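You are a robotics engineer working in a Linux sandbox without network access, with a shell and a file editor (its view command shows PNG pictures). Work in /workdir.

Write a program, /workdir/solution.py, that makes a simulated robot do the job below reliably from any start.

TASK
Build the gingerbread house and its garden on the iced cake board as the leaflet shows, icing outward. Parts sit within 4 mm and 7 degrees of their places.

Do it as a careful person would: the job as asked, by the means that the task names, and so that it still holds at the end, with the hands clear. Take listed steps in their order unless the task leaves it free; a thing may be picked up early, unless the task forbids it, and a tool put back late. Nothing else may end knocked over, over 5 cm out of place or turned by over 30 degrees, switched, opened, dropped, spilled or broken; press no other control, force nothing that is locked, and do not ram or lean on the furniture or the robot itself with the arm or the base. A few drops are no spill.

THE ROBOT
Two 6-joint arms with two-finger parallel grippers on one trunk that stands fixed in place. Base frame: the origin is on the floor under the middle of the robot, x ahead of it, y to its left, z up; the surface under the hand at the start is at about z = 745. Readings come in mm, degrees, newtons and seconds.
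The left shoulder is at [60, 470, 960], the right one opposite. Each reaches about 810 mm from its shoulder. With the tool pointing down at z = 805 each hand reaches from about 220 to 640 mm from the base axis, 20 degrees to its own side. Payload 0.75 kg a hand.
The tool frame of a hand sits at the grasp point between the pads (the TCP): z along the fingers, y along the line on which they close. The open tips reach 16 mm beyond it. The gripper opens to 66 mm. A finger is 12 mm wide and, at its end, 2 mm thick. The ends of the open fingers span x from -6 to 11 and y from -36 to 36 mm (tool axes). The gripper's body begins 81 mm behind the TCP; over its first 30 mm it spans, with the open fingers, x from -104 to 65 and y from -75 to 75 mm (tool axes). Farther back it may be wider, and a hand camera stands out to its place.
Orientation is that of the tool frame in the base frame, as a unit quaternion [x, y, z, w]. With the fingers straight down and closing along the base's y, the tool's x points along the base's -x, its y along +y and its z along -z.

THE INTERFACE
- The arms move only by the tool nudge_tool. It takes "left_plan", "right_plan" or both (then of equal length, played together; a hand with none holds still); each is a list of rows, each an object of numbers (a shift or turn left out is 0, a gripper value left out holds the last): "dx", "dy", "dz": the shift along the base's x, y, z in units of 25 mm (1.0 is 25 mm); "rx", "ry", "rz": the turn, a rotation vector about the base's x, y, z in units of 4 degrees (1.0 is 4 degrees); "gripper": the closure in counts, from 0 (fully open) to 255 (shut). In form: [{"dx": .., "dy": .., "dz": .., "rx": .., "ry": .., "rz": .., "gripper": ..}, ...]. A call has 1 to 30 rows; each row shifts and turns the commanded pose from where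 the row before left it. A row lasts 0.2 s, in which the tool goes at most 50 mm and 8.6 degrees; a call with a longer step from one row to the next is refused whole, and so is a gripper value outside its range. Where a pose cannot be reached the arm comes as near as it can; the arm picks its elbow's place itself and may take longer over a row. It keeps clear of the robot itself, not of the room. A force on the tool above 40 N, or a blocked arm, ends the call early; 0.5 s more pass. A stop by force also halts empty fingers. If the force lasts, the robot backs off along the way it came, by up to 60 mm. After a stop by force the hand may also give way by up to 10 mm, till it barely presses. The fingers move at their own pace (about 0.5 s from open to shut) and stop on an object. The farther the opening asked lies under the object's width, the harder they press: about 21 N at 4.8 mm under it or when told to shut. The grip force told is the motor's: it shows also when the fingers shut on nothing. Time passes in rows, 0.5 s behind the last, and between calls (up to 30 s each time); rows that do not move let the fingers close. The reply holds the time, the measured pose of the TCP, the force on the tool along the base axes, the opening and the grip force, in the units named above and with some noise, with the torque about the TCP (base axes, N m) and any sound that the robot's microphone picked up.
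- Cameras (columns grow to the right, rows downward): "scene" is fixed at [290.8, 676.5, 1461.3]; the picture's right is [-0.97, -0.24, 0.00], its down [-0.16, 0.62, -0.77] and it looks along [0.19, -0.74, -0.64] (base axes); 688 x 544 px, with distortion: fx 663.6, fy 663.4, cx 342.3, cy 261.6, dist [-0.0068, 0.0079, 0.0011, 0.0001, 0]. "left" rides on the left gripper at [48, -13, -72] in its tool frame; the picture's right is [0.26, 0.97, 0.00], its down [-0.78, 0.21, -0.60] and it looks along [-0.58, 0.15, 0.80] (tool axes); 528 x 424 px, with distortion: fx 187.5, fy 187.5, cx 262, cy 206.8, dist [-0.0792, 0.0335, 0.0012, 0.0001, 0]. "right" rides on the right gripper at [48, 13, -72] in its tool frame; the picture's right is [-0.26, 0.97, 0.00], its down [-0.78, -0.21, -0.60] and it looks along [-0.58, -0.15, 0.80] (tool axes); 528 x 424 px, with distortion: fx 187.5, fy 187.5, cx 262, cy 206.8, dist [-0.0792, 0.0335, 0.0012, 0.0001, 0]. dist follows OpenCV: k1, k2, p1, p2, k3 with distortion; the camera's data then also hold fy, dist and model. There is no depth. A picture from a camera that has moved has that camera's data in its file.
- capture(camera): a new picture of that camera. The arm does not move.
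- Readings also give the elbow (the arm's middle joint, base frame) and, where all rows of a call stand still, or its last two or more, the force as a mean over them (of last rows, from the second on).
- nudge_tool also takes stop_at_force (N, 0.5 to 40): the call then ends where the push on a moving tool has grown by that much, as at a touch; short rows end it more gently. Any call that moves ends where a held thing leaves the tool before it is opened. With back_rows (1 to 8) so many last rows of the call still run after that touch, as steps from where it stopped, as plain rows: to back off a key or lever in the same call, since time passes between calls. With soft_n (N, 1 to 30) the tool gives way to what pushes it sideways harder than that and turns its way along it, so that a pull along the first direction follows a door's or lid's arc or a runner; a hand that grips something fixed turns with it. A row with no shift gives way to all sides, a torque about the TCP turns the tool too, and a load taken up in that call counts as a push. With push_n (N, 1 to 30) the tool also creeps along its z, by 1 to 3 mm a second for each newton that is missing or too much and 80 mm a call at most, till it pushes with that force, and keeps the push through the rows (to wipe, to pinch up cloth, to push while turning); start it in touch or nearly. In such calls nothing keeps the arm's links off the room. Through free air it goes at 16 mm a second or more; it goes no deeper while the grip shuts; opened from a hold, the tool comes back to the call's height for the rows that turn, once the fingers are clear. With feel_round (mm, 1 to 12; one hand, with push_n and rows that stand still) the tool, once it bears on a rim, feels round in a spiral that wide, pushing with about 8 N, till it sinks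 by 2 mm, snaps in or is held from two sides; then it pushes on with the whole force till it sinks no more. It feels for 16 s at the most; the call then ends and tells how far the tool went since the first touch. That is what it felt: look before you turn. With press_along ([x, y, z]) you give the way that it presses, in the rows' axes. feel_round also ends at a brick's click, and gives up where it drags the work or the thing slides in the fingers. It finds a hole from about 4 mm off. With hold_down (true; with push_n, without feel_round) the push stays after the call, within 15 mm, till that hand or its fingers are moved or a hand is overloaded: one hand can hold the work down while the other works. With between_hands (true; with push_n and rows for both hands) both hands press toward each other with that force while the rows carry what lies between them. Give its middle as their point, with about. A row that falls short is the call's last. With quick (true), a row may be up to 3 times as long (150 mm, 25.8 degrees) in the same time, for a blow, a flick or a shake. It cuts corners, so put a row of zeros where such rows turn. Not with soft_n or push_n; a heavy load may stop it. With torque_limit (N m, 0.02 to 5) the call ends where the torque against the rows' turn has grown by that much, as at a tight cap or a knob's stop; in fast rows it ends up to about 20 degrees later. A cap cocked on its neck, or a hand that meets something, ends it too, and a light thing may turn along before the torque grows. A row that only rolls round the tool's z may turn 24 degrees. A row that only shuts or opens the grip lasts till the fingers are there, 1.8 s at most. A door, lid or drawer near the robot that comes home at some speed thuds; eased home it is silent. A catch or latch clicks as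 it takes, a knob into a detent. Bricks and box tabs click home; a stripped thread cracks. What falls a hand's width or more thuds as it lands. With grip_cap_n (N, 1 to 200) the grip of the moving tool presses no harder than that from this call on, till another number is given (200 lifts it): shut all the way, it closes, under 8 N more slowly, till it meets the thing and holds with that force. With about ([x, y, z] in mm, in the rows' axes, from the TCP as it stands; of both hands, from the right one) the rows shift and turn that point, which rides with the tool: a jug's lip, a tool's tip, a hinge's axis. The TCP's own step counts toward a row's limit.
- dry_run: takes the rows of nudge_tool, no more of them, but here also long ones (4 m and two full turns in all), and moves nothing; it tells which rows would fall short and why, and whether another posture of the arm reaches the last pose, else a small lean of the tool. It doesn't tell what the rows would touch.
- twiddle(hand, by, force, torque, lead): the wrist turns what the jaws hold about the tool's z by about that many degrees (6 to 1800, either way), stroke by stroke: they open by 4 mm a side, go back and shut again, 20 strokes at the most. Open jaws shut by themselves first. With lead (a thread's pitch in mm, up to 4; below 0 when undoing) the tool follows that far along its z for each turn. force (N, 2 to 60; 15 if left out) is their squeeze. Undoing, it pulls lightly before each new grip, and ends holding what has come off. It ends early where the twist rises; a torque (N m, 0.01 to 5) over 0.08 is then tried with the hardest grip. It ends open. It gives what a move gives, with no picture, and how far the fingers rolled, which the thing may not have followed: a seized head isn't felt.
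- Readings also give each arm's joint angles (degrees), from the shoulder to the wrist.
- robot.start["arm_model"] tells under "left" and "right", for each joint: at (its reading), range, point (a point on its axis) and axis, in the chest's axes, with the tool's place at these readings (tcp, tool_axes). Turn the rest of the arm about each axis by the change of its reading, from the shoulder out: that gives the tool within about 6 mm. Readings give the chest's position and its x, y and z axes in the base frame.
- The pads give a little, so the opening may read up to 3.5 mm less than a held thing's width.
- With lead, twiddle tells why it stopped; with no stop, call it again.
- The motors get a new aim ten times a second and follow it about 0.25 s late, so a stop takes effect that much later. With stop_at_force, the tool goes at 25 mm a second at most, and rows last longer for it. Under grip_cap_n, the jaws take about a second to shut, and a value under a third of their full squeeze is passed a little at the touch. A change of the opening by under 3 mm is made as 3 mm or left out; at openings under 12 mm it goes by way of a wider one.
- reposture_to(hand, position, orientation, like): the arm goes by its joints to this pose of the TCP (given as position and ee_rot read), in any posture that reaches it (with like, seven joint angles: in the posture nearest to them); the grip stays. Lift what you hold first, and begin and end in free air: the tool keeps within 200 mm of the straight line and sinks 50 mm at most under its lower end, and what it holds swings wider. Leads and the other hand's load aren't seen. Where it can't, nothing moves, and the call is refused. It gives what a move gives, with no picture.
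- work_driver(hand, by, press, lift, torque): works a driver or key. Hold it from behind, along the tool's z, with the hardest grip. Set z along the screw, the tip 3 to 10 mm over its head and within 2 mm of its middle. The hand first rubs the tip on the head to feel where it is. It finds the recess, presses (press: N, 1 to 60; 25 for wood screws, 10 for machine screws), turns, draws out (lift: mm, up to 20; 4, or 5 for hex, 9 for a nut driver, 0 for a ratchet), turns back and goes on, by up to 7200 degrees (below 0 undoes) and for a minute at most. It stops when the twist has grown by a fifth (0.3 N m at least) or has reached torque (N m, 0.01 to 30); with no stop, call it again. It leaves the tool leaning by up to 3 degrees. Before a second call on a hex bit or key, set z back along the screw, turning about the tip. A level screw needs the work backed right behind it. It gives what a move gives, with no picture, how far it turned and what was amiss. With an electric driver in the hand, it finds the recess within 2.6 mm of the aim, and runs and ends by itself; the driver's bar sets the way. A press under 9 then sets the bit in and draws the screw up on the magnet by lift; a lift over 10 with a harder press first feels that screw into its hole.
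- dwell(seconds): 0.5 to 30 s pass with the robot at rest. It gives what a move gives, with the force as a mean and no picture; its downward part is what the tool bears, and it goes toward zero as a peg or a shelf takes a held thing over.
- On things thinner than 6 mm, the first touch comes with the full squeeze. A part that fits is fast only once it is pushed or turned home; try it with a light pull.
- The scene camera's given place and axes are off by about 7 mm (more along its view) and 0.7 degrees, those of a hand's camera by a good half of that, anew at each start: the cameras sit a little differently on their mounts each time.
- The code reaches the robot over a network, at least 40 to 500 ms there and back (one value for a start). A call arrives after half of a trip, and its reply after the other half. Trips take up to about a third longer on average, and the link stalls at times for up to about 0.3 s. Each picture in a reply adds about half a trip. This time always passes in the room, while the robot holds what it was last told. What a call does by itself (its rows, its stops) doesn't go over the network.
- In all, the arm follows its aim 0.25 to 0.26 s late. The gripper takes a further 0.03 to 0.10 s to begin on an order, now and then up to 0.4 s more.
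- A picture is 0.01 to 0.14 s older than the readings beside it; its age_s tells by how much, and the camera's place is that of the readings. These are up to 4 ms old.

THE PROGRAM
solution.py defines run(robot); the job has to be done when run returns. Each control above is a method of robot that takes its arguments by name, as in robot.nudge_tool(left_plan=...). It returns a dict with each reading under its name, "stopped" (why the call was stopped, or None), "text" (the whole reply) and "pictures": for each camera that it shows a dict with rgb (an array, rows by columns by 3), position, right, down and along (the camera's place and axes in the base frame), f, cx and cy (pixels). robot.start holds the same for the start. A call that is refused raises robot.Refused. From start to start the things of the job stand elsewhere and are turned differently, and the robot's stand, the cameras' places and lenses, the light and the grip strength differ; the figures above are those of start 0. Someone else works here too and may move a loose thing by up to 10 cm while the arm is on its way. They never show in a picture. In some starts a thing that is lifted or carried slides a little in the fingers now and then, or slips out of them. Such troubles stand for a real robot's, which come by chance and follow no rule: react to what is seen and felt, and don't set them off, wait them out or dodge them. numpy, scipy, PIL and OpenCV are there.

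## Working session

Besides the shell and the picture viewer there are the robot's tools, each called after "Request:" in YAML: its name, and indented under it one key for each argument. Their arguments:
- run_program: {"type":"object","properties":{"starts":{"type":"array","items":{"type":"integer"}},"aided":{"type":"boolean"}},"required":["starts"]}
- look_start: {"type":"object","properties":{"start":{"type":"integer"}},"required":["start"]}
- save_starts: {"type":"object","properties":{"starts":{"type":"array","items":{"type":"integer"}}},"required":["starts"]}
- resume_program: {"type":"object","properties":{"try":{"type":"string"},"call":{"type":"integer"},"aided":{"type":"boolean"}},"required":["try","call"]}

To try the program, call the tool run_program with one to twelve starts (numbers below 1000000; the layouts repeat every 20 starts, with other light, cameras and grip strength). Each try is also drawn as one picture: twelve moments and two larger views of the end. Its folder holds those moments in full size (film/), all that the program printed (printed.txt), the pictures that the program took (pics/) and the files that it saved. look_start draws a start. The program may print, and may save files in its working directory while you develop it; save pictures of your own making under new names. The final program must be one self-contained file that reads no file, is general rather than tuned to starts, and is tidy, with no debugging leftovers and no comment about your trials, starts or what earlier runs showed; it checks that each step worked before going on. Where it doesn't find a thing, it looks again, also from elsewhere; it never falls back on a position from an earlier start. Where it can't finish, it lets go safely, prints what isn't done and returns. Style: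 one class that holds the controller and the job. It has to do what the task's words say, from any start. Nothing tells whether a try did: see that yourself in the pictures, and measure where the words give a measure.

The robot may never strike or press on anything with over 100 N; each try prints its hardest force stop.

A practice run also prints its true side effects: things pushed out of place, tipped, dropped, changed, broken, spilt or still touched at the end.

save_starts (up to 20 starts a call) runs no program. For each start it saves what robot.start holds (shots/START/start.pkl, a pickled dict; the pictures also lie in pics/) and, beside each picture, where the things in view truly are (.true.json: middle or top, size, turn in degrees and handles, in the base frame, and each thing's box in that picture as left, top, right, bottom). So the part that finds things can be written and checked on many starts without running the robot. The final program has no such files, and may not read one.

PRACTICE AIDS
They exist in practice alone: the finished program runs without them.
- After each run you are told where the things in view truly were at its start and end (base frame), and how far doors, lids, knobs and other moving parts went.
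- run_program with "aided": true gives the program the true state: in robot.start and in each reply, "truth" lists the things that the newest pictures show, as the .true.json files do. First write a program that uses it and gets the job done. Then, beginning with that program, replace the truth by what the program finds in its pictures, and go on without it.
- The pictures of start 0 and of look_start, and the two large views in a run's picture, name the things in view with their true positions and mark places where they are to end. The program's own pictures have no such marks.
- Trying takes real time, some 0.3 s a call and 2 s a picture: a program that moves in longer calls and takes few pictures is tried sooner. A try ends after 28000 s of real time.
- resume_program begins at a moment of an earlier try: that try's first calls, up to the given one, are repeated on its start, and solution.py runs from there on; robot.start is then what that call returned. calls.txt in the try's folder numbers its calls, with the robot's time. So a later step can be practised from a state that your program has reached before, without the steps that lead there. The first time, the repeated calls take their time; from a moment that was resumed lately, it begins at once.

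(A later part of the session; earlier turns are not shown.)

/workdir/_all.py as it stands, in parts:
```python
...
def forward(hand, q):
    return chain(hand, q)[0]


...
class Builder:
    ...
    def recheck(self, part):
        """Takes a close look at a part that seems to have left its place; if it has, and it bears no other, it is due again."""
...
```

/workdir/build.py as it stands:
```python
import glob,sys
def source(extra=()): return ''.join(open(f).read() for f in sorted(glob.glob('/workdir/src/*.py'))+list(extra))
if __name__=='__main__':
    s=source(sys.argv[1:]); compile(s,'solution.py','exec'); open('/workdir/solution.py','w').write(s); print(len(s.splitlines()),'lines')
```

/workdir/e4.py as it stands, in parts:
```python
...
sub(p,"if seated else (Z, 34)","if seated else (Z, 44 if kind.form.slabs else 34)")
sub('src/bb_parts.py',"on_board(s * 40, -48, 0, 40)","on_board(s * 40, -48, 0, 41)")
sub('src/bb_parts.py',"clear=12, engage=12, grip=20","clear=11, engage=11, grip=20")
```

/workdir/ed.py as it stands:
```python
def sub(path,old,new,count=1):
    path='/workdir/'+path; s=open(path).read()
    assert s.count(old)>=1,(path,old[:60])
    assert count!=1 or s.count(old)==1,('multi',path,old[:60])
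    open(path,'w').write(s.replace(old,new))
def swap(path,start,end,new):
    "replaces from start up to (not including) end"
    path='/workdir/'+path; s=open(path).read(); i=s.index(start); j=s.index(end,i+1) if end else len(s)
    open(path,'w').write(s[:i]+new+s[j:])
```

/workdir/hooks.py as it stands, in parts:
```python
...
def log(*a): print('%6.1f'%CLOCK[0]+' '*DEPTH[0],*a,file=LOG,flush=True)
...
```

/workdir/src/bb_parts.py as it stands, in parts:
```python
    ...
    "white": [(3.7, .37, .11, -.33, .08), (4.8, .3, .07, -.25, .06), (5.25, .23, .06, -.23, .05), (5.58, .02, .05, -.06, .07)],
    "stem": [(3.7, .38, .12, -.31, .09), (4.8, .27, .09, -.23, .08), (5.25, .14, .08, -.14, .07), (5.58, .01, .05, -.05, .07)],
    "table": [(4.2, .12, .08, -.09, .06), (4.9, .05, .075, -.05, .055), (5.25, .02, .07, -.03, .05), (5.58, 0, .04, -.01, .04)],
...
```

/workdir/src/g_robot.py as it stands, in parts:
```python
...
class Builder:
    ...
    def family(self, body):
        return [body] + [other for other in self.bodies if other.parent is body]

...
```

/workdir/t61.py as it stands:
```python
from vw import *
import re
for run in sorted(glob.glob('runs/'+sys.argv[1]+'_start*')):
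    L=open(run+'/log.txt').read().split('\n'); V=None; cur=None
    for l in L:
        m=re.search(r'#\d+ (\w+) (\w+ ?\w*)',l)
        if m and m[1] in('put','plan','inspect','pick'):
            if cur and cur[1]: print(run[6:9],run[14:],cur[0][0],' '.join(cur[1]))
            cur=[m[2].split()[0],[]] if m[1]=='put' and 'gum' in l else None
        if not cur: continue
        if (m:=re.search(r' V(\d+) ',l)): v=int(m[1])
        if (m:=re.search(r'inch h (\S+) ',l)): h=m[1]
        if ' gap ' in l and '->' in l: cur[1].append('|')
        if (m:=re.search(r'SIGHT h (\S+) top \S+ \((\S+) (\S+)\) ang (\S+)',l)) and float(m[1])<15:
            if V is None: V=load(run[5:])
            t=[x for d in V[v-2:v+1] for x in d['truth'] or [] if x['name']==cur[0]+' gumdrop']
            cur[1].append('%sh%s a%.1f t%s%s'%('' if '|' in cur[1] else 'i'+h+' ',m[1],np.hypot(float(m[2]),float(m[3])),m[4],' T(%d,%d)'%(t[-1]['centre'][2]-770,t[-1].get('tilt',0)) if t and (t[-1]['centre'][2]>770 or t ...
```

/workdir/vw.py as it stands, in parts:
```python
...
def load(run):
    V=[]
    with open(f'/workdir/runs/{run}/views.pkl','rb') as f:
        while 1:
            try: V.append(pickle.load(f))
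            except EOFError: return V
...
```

```bash
cd /workdir && sed -i "s#SIGHT h (\\\\S+) top#SIGHT h ([-0-9.]+) top#" t61.py; OMP_NUM_THREADS=1 python t61.py 022 | cut -c1-420; cat /tmp/fall_s1.txt; python fa.py l2 s1 v | cut -c1-200
```

```text
22_ 101 r i4.8 h3.3 a0.6 t1.0 T(4,1) | h-0.4 a0.9 t0.9
22_ 101 y i4.7 h3.5 a1.3 t0.9 T(4,1) | h0.1 a1.0 t1.2
22_ 102 r i8.7 h7.0 a0.2 t0.9 T(8,0) i5.0 h4.3 a1.9 t0.9 T(5,1) i5.0 h3.4 a1.6 t0.9 T(5,2) i5.0 h3.3 a1.4 t1.1 T(4,3) i5.0 h4.1 a1.9 t0.8 T(5,3) i5.0 h4.0 a1.1 t1.3 T(4,3) | h-0.2 a0.5 t0.9
22_ 102 y i4.6 h4.2 a1.3 t1.0 T(5,2) | h-0.1 a1.8 t1.4
22_ 105 r i2.9 h3.2 a1.0 t0.9 T(3,3) | h1.0 a3.5 t1.1
22_ 105 y i4.4 h3.9 a0.2 t0.4 T(5,0) | h0.7 a1.4 t0.2
22_ 92 r i3.7 h3.7 a1.1 t0.4 T(4,1) | h-0.9 a1.9 t0.2
22_ 92 r i5.1 h4.1 a1.0 t0.0 T(4,2) | h-0.6 a1.5 t0.5
22_ 92 y i5.7 h4.8 a1.3 t1.0 T(5,2) | h-1.3 a1.2 t1.5
22_ 92 y i4.5 h3.2 a0.8 t0.4 T(4,3) | h-1.4 a1.8 t0.6
22_ 94 r i6.1 h6.1 a0.9 t0.6 T(7,2) | h-0.4 a0.6 t0.7
22_ 94 r i5.0 h5.3 a1.6 t0.2 T(6,1) i5.0 h5.6 a0.8 t0.2 T(6,1) | h-0.4 a1.0 t0.3
22_ 94 y i4.6 h3.9 a1.3 t1.0 T(4,2) | h-0.0 a1.1 t1.8
22_ 94 y i5.0 h5.7 a1.1 t0.4 T(6,2) | h0.6 a1.2 t1.1
22_ 95 r i4.2 h3.9 a0.6 t0.6 T(5,0) | h-1.5 a2.6 t1.3
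22_ 95 y i4.9 h4.5 a0.8 t1.4 T(5,1) | h-0.5 a0.6 t1.1
22_ 96 r i5.7 h3.9 a1.4 t1.0 T(5,2) i5.7 h4.8 a1.2 t0.6 T(6,3) | h-0.4 a0.8 t0.5
22_ 96 y i5.7 h5.4 a1.3 t0.6 T(6,3) | h0.4 a1.4 t0.5
22_ 97 r i5.5 h4.6 a1.9 t0.7 T(5,1) i5.5 h4.0 a1.0 t0.8 T(4,2) | h-1.0 a1.3 t1.5
22_ 97 r i4.8 h5.0 a2.4 t0.3 T(6,2) i4.8 h5.0 a3.9 t1.7 T(7,2) i4.8 h6.0 a3.2 t1.3 T(8,1) i4.8 h7.4 a2.8 t1.0 T(10,0) i5.5 h4.8 a1.9 t0.2 T(7,1) i5.5 h6.5 a2.9 t0.4 T(9,1) i5.5 h7.0 a3.4 t1.3 T(10,1) i4.3 h5.1 a2.7 t0.5 T(7,2) i4.3 h5.3 a1.9 t0.2 T(7,3) i4.3 h6.3 a2.1 t0.6 T(8,3) i4.3 h6.3 a3.1 t0.5 T(8,3) i4.3 h8.1 a2.7 t0.8 T(10,4)
22_ 97 r i4.2 h5.6 a0.8 t4.7 T(5,4) | h0.4 a2.3 t4.0
22_ 97 y i4.2 h5.8 a0.4 t1.0 T(6,1) | h-0.1 a0.3 t0.8
22_ 98 r i3.5 h3.1 a0.4 t0.3 T(3,1) | h0.3 a1.5 t1.1
22_ 98 y i4.9 h4.4 a1.2 t0.4 T(5,1) | h0.5 a2.3 t0.5
22_ 99 r i6.1 h4.4 a0.3 t0.2 T(5,0) | h-0.7 a0.4 t0.6
22_ 99 y i5.3 h5.8 a1.9 t1.5 T(7,2) i5.3 h6.2 a1.1 t0.9 T(7,1) | h0.0 a0.7 t1.0Traceback (most recent call last):
  File "/workdir/fa.py", line 4, in <module>
    tags=[a for a in sys.argv[1:] if a!='v']; S=[pickle.load(open(f'/tmp/fo_{t}.pkl','rb')) for t in tags]; K=[k for k in S[-1] if k in S[0]]
                                                             ~~~~^^^^^^^^^^^^^^^^^^^^^^^^^
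FileNotFoundError: [Errno 2] No such file or directory: '/tmp/fo_s1.pkl'
```

```bash
cd /workdir && n=$(grep -n "does not go in" runs/022_start97/log.txt | head -1 | cut -d: -f1); sed -n "$((n-135)),$((n-50))p" runs/022_start97/log.txt | grep -v " V[0-9]* " | cut -c1-170
```

```text
1886.6 PRINT Setback: DRILL perched.
1886.6 PLAN l@[ 0.  0. 12.] tilt 36 depth 16 l@[ 0.  0. 12.] tilt 35 depth 16 cost 3.1 stopover at [ 338.7 -168.2  745. ]
1886.6 #1111 pick red gumdrop left
1886.6  #1111 travel left  31 True
1904.1  glide l 4.7 n2 miss [-0.  -0.5  0.2] 0.3deg F [2. 0. 4.] gap 31.0
1908.8  glide l 29.9 n4 miss [-0.6  0.2 -0. ] 0.4deg F [-11.   7.   5.] gap 31.0
1912.9  gap l 0 -> 22.0 grip 3.9
1917.6  glide l 34.0 n4 miss [-1.   0.4 -0.7] 0.2deg F [ 5. -4. -8.] gap 22.0
1918.8  FOLLOW 10/14 ->1 14/15 moved 3.9 1.0deg
1918.8 #1128 set_down red gumdrop left
1918.8  #1128 travel left 
1918.8   #1128 retire right
1918.8    #1128 travel right 
1939.4  FOLLOW 7/7 moved 0.8 0.2deg
1945.8  glide l 28.5 n4 miss [ 0.2 -1.6  2.1] 0.7deg F [-0.  3.  4.] gap 22.0
1947.0  inch l [ 335.8 -162.9  769.8] miss [-0.  -1.2  1.9] F [ 2. -6.  5.] gap 22.0
1949.9  gap l 31.0 -> 30.6 grip 0.0
1954.8  glide l 32.0 n4 miss [ 0.2 -0.2  0.5] 0.4deg F [ 10. -23.  -6.] gap 30.6
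1956.0 #1145 plan red gumdrop [-70. -84.   0.]
1956.0 PLAN l@[ 0.  0. 12.] tilt 37 depth 16 l@[ 0.  0. 12.] tilt 36 depth 16 cost 0.6 
1956.0 #1145 pick red gumdrop left
1956.0  #1145 travel left  31 True
1972.2  glide l 5.0 n2 miss [ 0.3 -0.2  0.6] 0.4deg F [-11.  19.   3.] gap 30.6
1977.0  glide l 30.3 n4 miss [-0.7  0.3 -0.2] 0.5deg F [-12.  23.   6.] gap 30.6
1981.2  gap l 0 -> 22.3 grip 7.1
1985.9  glide l 34.0 n4 miss [0.6 0.2 1.8] 0.4deg F [ 4. -6. -7.] gap 22.3
1987.0  FOLLOW 6/7 moved 0.5 0.2deg
1987.0 #1163 put red gumdrop left
1987.0  #1163 travel left 
2008.4  FOLLOW 5/7 moved 0.1 0.6deg
2012.4  #1170 watch right [red gumdrop,board,wall] board  [?,?,?]
2012.4   #1170 travel right 
2022.9  FOLLOW 15/17 moved 0.8 1.2deg
2022.9  SIGHT h 28.3 top 28.3 (-3.7 0.6) ang 0.5 doubt 0.8 ERR [ 0.5 -0.4 -0.5]
2029.5  glide l 19.8 n3 miss [0.4 0.2 0.5] 0.4deg F [-8. 10.  5.] gap 22.3
2030.6  inch h 6.7 (0.6 1.2)
2031.8  inch h 4.8 (0.7 0.8)
2033.0  FOLLOW 12/16 moved 0.4 0.1deg
2033.0  SIGHT h 5.0 top 5.0 (-1.8 1.6) ang 0.3 doubt 0.7 ERR [ 0.  -1.  -0.8]
2038.2  glide l 2.3 n1 miss [-0.6  0.6  0.1] 0.5deg F [ 7. -8. -9.] gap 22.3
2039.3  glide l 0.9 n1 miss [-1.1  1.4  0.4] 0.4deg F [ 3. -5. -7.] gap 22.3
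2040.5  glide l 1.9 n1 miss [0.4 0.3 0. ] 0.2deg F [-8. 10.  6.] gap 22.3
2041.7  FOLLOW 10/15 ->1 12/15 moved 1.2 1.4deg
2041.7  SIGHT h 5.0 top 5.0 (-3.2 2.2) ang 1.7 doubt 0.8 ERR [ 0.3 -0.8 -1.8]
2047.3  glide l 3.4 n2 miss [0.4 0.6 0. ] 0.4deg F [  8. -12.  -9.] gap 22.3
2048.5  FOLLOW 13/15 moved 0.3 0.7deg
2048.5  SIGHT h 6.0 top 6.0 (-3.0 1.0) ang 1.3 doubt 0.7 ERR [-0.1 -1.1 -1.8]
2053.9  glide l 2.7 n2 miss [ 0.2  0.3 -0.2] 0.5deg F [  8. -11.  -8.] gap 22.3
2055.1  FOLLOW 14/15 moved 0.1 0.8deg
2055.1  SIGHT h 7.4 top 7.4 (-2.2 1.8) ang 1.0 doubt 0.7 ERR [-0.2 -0.7 -2.4]
2059.4  glide l 2.6 n1 miss [-0.1 -1.5  0.2] 0.2deg F [  7. -12.  -8.] gap 22.3
2060.6  glide l 1.5 n1 miss [0.7 0.2 1.2] 0.3deg F [  9. -12.  -8.] gap 22.3
2061.8  inch h 5.5 (0.1 -0.2)
2063.0  FOLLOW 14/15 moved 0.1 0.6deg
2063.0  SIGHT h 4.8 top 4.8 (-1.7 0.8) ang 0.2 doubt 0.7 ERR [-0.5 -0.9 -2. ]
2067.4  glide l 1.9 n1 miss [ 0.5 -0.6  0.1] 0.2deg F [  9. -12.  -7.] gap 22.3
2068.6  #1212 watch right [red gumdrop,board,wall] board  [?,?,?]
2068.6   #1212 travel right 
```

```bash
cd /workdir && sed -n 1188,1212p runs/022_start97/calls.txt | cut -c1-150; python - <<'E'
from vw import *
V=load('022_start97'); np.set_printoptions(precision=2,suppress=True,linewidth=200)
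for i,d in enumerate(V):
    if 1184<=d['call']<=1212 and d['cam']=='left':
        T,gap,q=d['arms']['left']; B=dict((n,T) for n,T in d['bodies']); t=[x['centre'] for x in d['truth'] or [] if x['name']=='red gumdrop']; tb=[x['centre'] for x in d['truth'] or [] if 'cake' in x['name']]
        print(i,d['call'],forward('left',q)[:3,3],T[:3,3],B['red gumdrop'][:3,3],B['board'][:3,3],t,tb)
E
grep -n "aims" hooks.py | head
```

```text
1188 2041.7 s reposture_to
1189 2042.2 s capture
1190 2042.8 s capture
1191 2043.5 s capture
1192 2046.1 s reposture_to
1193 2047.3 s reposture_to
1194 2048.5 s reposture_to
1195 2048.9 s capture
1196 2049.6 s capture
1197 2050.2 s capture
1198 2052.7 s reposture_to
1199 2053.9 s reposture_to
1200 2055.1 s reposture_to
1201 2055.6 s capture
1202 2056.2 s capture
1203 2056.9 s capture
1204 2059.4 s reposture_to
1205 2060.6 s reposture_to
1206 2061.8 s reposture_to
1207 2063.0 s reposture_to
1208 2063.5 s capture
1209 2064.1 s capture
1210 2064.8 s capture
1211 2067.4 s reposture_to
1212 2068.6 s reposture_to
293 1184 [443.88 149.03 782.61] [443.29 149.27 781.22] [452.91 151.53 764.31] [484.54  46.89 758.74] [[454.0, 150.0, 776.0]] [[485.0, 46.0, 756.0]]
296 1191 [444.44 149.46 783.6 ] [443.83 149.76 782.14] [453.29 152.11 764.9 ] [484.66  47.07 758.82] [[455.0, 151.0, 777.0]] [[485.0, 46.0, 756.0]]
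299 1197 [443.46 150.04 784.86] [442.81 150.27 783.4 ] [452.89 152.82 765.09] [484.47  46.8  758.88] [[454.0, 151.0, 778.0]] [[485.0, 46.0, 756.0]]
302 1203 [444.02 149.17 786.44] [443.37 149.41 785.05] [453.29 151.62 766.59] [484.57  46.9  758.9 ] [[454.0, 150.0, 780.0]] [[485.0, 46.0, 756.0]]
305 1210 [443.04 149.57 784.04] [442.37 149.8  782.69] [452.06 151.8  764.04] [484.57  46.9  758.97] [[453.0, 150.0, 777.0]] [[485.0, 46.0, 756.0]]
```

```bash
cd /workdir && cat drill.py exp.py; cat /tmp/fall_s1.txt; python fa.py l2 s1 v | cut -c1-200
```

```text
# dev only: force the rarely used paths
def PRESET(b):
    p=b.robot.start['pictures']['scene']['position']; n=int(abs(p[0])*10)%4; n=int(os.environ.get('DRILL',n)); log('DRILL kind',n)
    if n==2:
        todo=['red gumdrop','yellow gumdrop']; cs0=Builder.check_seat
        def cs(self,part,*a):
            cs0(self,part,*a)
            if part.name in todo:
                todo.remove(part.name); part.T=shifted(part.T,Z*(2-self.standing(part,part.seat).top)); raise Setback('DRILL perched')
        Builder.check_seat=cs
    if n%4==0:
        todo=['lollipop','yellow gumdrop']; put0=Builder.put; stop0=Builder.stopover; force=[]
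        def put(self,part,option):
            if part.name in todo:
                todo.remove(part.name); self.holder(part).tries=2; force.append(1); raise Setback('DRILL')
            return put0(self,part,option)
        def stop(self,*a,**k):
            if force: force.pop(); return None
            return stop0(self,*a,**k)
        Builder.put=put; Builder.stopover=stop
    if n%4==1:
        ins0=Builder.inspect; done=[]
        def ins(self):
            ins0(self)
            if not done:
                done.append(1)
                for part in self.family(self.board)[1:]:
                    log('DRILL recheck',part.name); self.recheck(part); log('DRILL stuck',part.stuck)
        Builder.inspect=ins
NUMBER={(290.8, 676.5): 0, (99.0, -826.3): 1, (105.4, -814.7): 2, (-313.9, 700.6): 3, (-216.3, -979.4): 4, (-200.3, -999.4): 5, (221.9, 630.9): 6, (-0.9, -1171.7): 7, (298.6, -934.0): 8, (7.2, -954.1): 9, (-119.5, -798.9): 10, (-5.6, 653.9): 11, (124.8, -803.5): 12, (140.4, -1230.8): 13, (137.9, -799.8): 14, (-500.3, -882.9): 15, (207.5, -767.3): 16, (-196.5, 832.2): 17, (-28.2, -1132.3): 18, (-402.4, -1046.8): 19}
GARDEN=()
def run(robot):
    pickle.dump(robot.start,open('start.pkl','wb'))
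    p=robot.start['pictures']['scene']['position']; n=NUMBER.get((round(float(p[0]),1),round(float(p[1]),1)))
    b=Builder(Spy(robot))
    import builtins
    said=[]
    globals()['print']=lambda *a,**k: builtins.print(*a,**k) if 'file' in k else (said.append(a[0]),log('PRINT',*a))
    if GARDEN:
        CAP[0]=850; skip=[s for s,_ in (STEPS[:5] if n in GARDEN else STEPS[5:])]; _fp=Builder.free_places
        Builder.free_places=lambda self,name: [] if name in skip else _fp(self,name)
    else: CAP[0]=2600
    try:
        if 'PRESET' in globals(): PRESET(b)
        b.build()
    except Enough: said.append('CAP')
    except Exception: log(traceback.format_exc()); said.append('CRASH')
    pickle.dump(AIMS,open('aims.pkl','wb'))
    builtins.print(said[-1][:30],'| placed',sum(x.place is not None for x in b.bodies),'setbacks',len(said)-1,'calls',b.robot.n,'cpu %.0f'%time.process_time())
148 cases, cpu 63
Traceback (most recent call last):
  File "/workdir/fa.py", line 4, in <module>
    tags=[a for a in sys.argv[1:] if a!='v']; S=[pickle.load(open(f'/tmp/fo_{t}.pkl','rb')) for t in tags]; K=[k for k in S[-1] if k in S[0]]
                                                             ~~~~^^^^^^^^^^^^^^^^^^^^^^^^^
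FileNotFoundError: [Errno 2] No such file or directory: '/tmp/fo_s1.pkl'
```

```bash
cd /workdir && cp drill.py old/drill_022.py && cat > drill.py <<'E'
# dev only: force the rarely used paths
def PRESET(b):
    p=b.robot.start['pictures']['scene']['position']; n=int(abs(p[0])*10)%4; n=int(os.environ.get('DRILL',n)); log('DRILL kind',n)
    if n%4==1:
        ins0=Builder.inspect; done=[]
        def ins(self):
            ins0(self)
            if not done:
                done.append(1)
                for part in self.family(self.board)[1:]:
                    log('DRILL recheck',part.name); self.recheck(part); log('DRILL stuck',part.stuck)
        Builder.inspect=ins
E
sleep 45; cat /tmp/fall_s1.txt; python fa.py l2 s1 v | cut -c1-200; python build.py hooks.py exp.py drill.py; (DRILL=1 OMP_NUM_THREADS=1 timeout 500 python fake.py 3 2>&1 | tail -8)
```

```text
148 cases, cpu 63
2837 lines
The house and its garden are b | placed 16 setbacks 0 calls 1105 cpu 150Traceback (most recent call last):
  File "/workdir/fa.py", line 4, in <module>
    tags=[a for a in sys.argv[1:] if a!='v']; S=[pickle.load(open(f'/tmp/fo_{t}.pkl','rb')) for t in tags]; K=[k for k in S[-1] if k in S[0]]
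                                                             ~~~~^^^^^^^^^^^^^^^^^^^^^^^^^
FileNotFoundError: [Errno 2] No such file or directory: '/tmp/fo_s1.pkl'
```

```bash
cd /workdir && ps aux | grep "fo.py" | head -3 | cut -c1-150; ls -la /tmp/fo_s1*; cat /tmp/fall_s1.txt; ls -t /tmp/*/log.txt | head -2; head -20 $(ls -t /tmp/*/log.txt | head -1) | cut -c1-140; python fa.py l2 s1 v 2>&1| cut -c1-200
```

```text
agent    14719  0.0  0.0   4320  2656 ?        S    13:31   0:00 grep fo.py
-rw-r--r-- 1 agent agent 709629 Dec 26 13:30 /tmp/fo_s1.pkl
-rw-r--r-- 1 agent agent 100059 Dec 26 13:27 /tmp/fo_s1_x.pkl
-rw-r--r-- 1 agent agent 575929 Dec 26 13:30 /tmp/fo_s1_y.pkl
148 cases, cpu 63
856 cases, cpu 251
/tmp/fake3/log.txt
/tmp/pl/log.txt
   0.0 DRILL kind 1
   0.0 #0 overlook   [left]
   0.0  #0 travel left 
  10.0 V0 l board 296/296 0.0; leaflet 18/18 0.0; tree rack 14/14 0.0; white tre 10/10 0.0; white tre 12/12 0.0; lollipop 10/10 0.0
  10.0 #4 overlook   [right]
  10.0  #4 travel right 
  14.7 V1 r board 269/269 0.0; leaflet 46/46 0.0; tree rack 24/24 0.0; white tre 28/28 0.0; stick 10/10 0.0; lollipop 17/17 0.0; red gumdr 1
  14.7 #7 prepare
  14.7  #7 working_pose
  14.7  (working_pose took 3.7s cpu)
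  14.7  #7 fetch board [ 488. -112.  758.]
  14.7  #7 plan lollipop [-40. -48.  41.]
  14.7  #7 plan lollipop [ 40. -48.  41.]
  14.7  (plan took 6.2s cpu)
  14.7  PLAN r@[-0. -0.  0.] tilt 34 depth 16 r@[-0. -0.  0.] tilt 34 depth 16 cost 3.0 stopover at [ 305.6 -224.1  756. ]
  14.7  #7 pick lollipop right
  14.7   #7 travel right  31 True
  21.0   V2 r lollipop 27/27 0.0
  22.6   glide r 6.0 n2 miss [-0. -0. -0.] 0.1deg F [0 0 0] gap 30.896500000000003
  25.8   glide r 30.0 n4 miss [-0.2 -0.  -0.1] 0.3deg F [0 0 0] gap 30.896500000000003
lollipop    | n359 med 1.36 p90 25.8 found&>5: 30 spoilt 8 lost&<4: 6 lost 63 cpu 0.33 | n359 med 1.38 p90 25.9 found&>5: 37 spoilt 11 lost&<4: 6 lost 61 cpu 0.46
24 276 lollipop put H e0 9.5 ! e9.5 mv0.0 30/90>1:41/75  =>  ! e2.3 mv26.4 30/93>1:41/75
24 285 lollipop put H e0 8.0 F e2.8 mv24.7 40/88>1:57/80  =>  ! e8.0 mv0.0 41/88>1:46/74
24 300 lollipop put H e0 12.3 ! e12.6 mv0.5 33/59>1:34/54  =>  F e9.0 mv9.2 33/59>1:43/57
24 303 lollipop put H e0 11.4 F e10.0 mv3.5 24/60>1:38/58  =>  F e2.5 mv27.6 24/60>1:62/80
24 306 lollipop put H e0 11.0 ! e10.7 mv0.7 30/58>1:38/61  =>  F e2.6 mv27.3 30/58>1:58/79
24 309 lollipop put H e0 11.2 ! e10.8 mv0.7 31/61>1:53/95  =>  F e10.8 mv0.7 34/61>1:55/81
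24 312 lollipop put H e0 12.7 F e2.6 mv32.7 29/55>1:59/82  =>  F e12.7 mv0.4 35/55>1:62/85
24 318 lollipop put H e0 14.0 ! e4.0 mv27.6 24/62>1:41/66  =>  ! e14.0 mv0.0 24/62>1:38/68
24 321 lollipop put H e0 13.8 F e3.3 mv34.6 29/52>1:68/99  =>  F e13.0 mv3.1 29/52>1:35/52
24 327 lollipop put H e0 16.1 ! e16.1 mv0.0 23/52>1:21/30  =>  F e14.2 mv4.8 20/52>1:35/52
24 330 lollipop put H e0 17.7 F e0.8 mv39.5 27/46>1:70/93  =>  F e17.4 mv0.8 30/43>1:33/43
22 247 lollipop put H e0 2.1 F e0.8 mv5.0 67/111>1:79/114  =>  ! e1.7 mv1.1 80/114>1:83/115
26 218 lollipop put H e0 6.7 F e2.9 mv9.9 13/57>1:52/56  =>  F e1.3 mv5.6 13/60>1:49/71
26 232 lollipop set_ H e0 4.8 F e4.9 mv0.3 28/38>1:28/38  =>  ! e5.0 mv0.2 22/38>1:23/38
25 257 lollipop put H e0 3.7 ! e3.7 mv0.0 11/30>1:16/30  =>  F e8.8 mv13.0 9/30>1:19/30
25 259 lollipop put H e0 12.5 ! e12.5 mv0.0 37/103>1:15/27  =>  ? e17.7 mv25.8 37/103>1:22/34
25 262 lollipop put H e0 15.1 ! e1.8 mv20.4 24/97>1:60/104  =>  ! e19.3 mv25.2 22/97>1:35/64
25 265 lollipop put H e0 8.1 ! e1.7 mv19.7 18/86>1:53/95  =>  ? e26.1 mv43.2 31/88>1:23/34
25 268 lollipop put H e0 9.3 F e2.0 mv21.0 24/79>1:58/93  =>  F e24.1 mv35.7 24/79>1:31/45
25 271 lollipop put H e0 14.3 F e3.9 mv25.2 28/71>1:52/81  =>  ! e3.8 mv26.0 26/71>1:46/81
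25 379 lollipop put H e0 28.1 F e37.0 mv35.6 17/62>1:30/38  =>  ? e36.9 mv35.5 18/62>1:28/34
25 382 lollipop put H e0 26.9 F e35.8 mv35.5 28/50>1:42/52  =>  ! e26.6 mv0.1 29/50>1:27/36
25 425 lollipop put H e0 26.7 ! e13.3 mv35.6 22/60>1:30/45  =>  F e13.3 mv35.6 21/60>1:31/45
25 431 lollipop put None e0 25.9 F e10.3 mv15.8 11/133>1:47/91  =>  ! e25.9 mv0.0 11/133>1:34/79
25 448 lollipop put H e0 24.9 ! e12.2 mv35.4 36/111>1:40/67  =>  ! e6.0 mv44.2 38/111>1:32/53
25 454 lollipop put H e0 24.4 ! e4.5 mv45.2 25/73>1:24/41  =>  ! e24.4 mv0.0 29/73>1:25/41
25 475 lollipop put None e0 22.0 F e11.4 mv10.6 17/105>1:41/71  =>  ! e22.0 mv0.0 16/104>1:31/64
28 287 lollipop set_ H e0 2.2 F e1.2 mv2.9 32/36>1:32/36  =>  F e7.8 mv7.3 23/39>1:34/39
39 29 lollipop pick H e0 2.3 F e1.4 mv11.0 15/45>1:30/48  =>  ! e2.3 mv0.0 18/45>1:28/48
```

```bash
cd /workdir && python - <<'E'
from ed import *
sub('src/bb_parts.py','"stem": [(3.7, .38, .12, -.31, .09), (4.8, .27, .09, -.23, .08),','"stem": [(3.7, .37, .11, -.33, .08), (4.8, .29, .07, -.25, .06),')
E
(OMP_NUM_THREADS=1 python fo.py s2 "name=='lollipop' and start in (22,24,25,26,28,39)" &  OMP_NUM_THREADS=1 python t75.py 022 021; wait); python fa.py l2 s2; python fa.py s1 s2
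```

```text
80 _+.+.+ | 81 +S~+ | 82 +-+.++ | 83 +S.+..+..++ | 84 S+..+. | 85 ._.~+. | 86 S | 87 S. | 88 +-+ | 89 S++ | 90 S+. | 91 S.+ | 100 _.+...+....+ | 101 . | 102 +S~+ | 105 ~S+.+..+ | 92 +S.+ | 93 S. | 94 +S+ | 95 S+ | 96 +. | 97 +S. | 98 S | 99 +S.+~+. | 
hit,false,lead,none [58  0  7 38]
253 cases, cpu 120
lollipop    | n185 med 3.00 p90 27.9 found&>5: 26 spoilt 8 lost&<4: 6 lost 59 cpu 0.46 | n185 med 3.16 p90 28.0 found&>5: 28 spoilt 12 lost&<4: 5 lost 58 cpu 0.58
lollipop    | n185 med 3.10 p90 27.8 found&>5: 33 spoilt 11 lost&<4: 6 lost 57 cpu 0.65 | n185 med 3.16 p90 28.0 found&>5: 28 spoilt 12 lost&<4: 5 lost 58 cpu 0.58
```

```bash
cd /workdir && python build.py hooks.py exp.py drill.py && rm -rf old/src_023 && cp -r src old/src_023
```

```text
2837 lines
```

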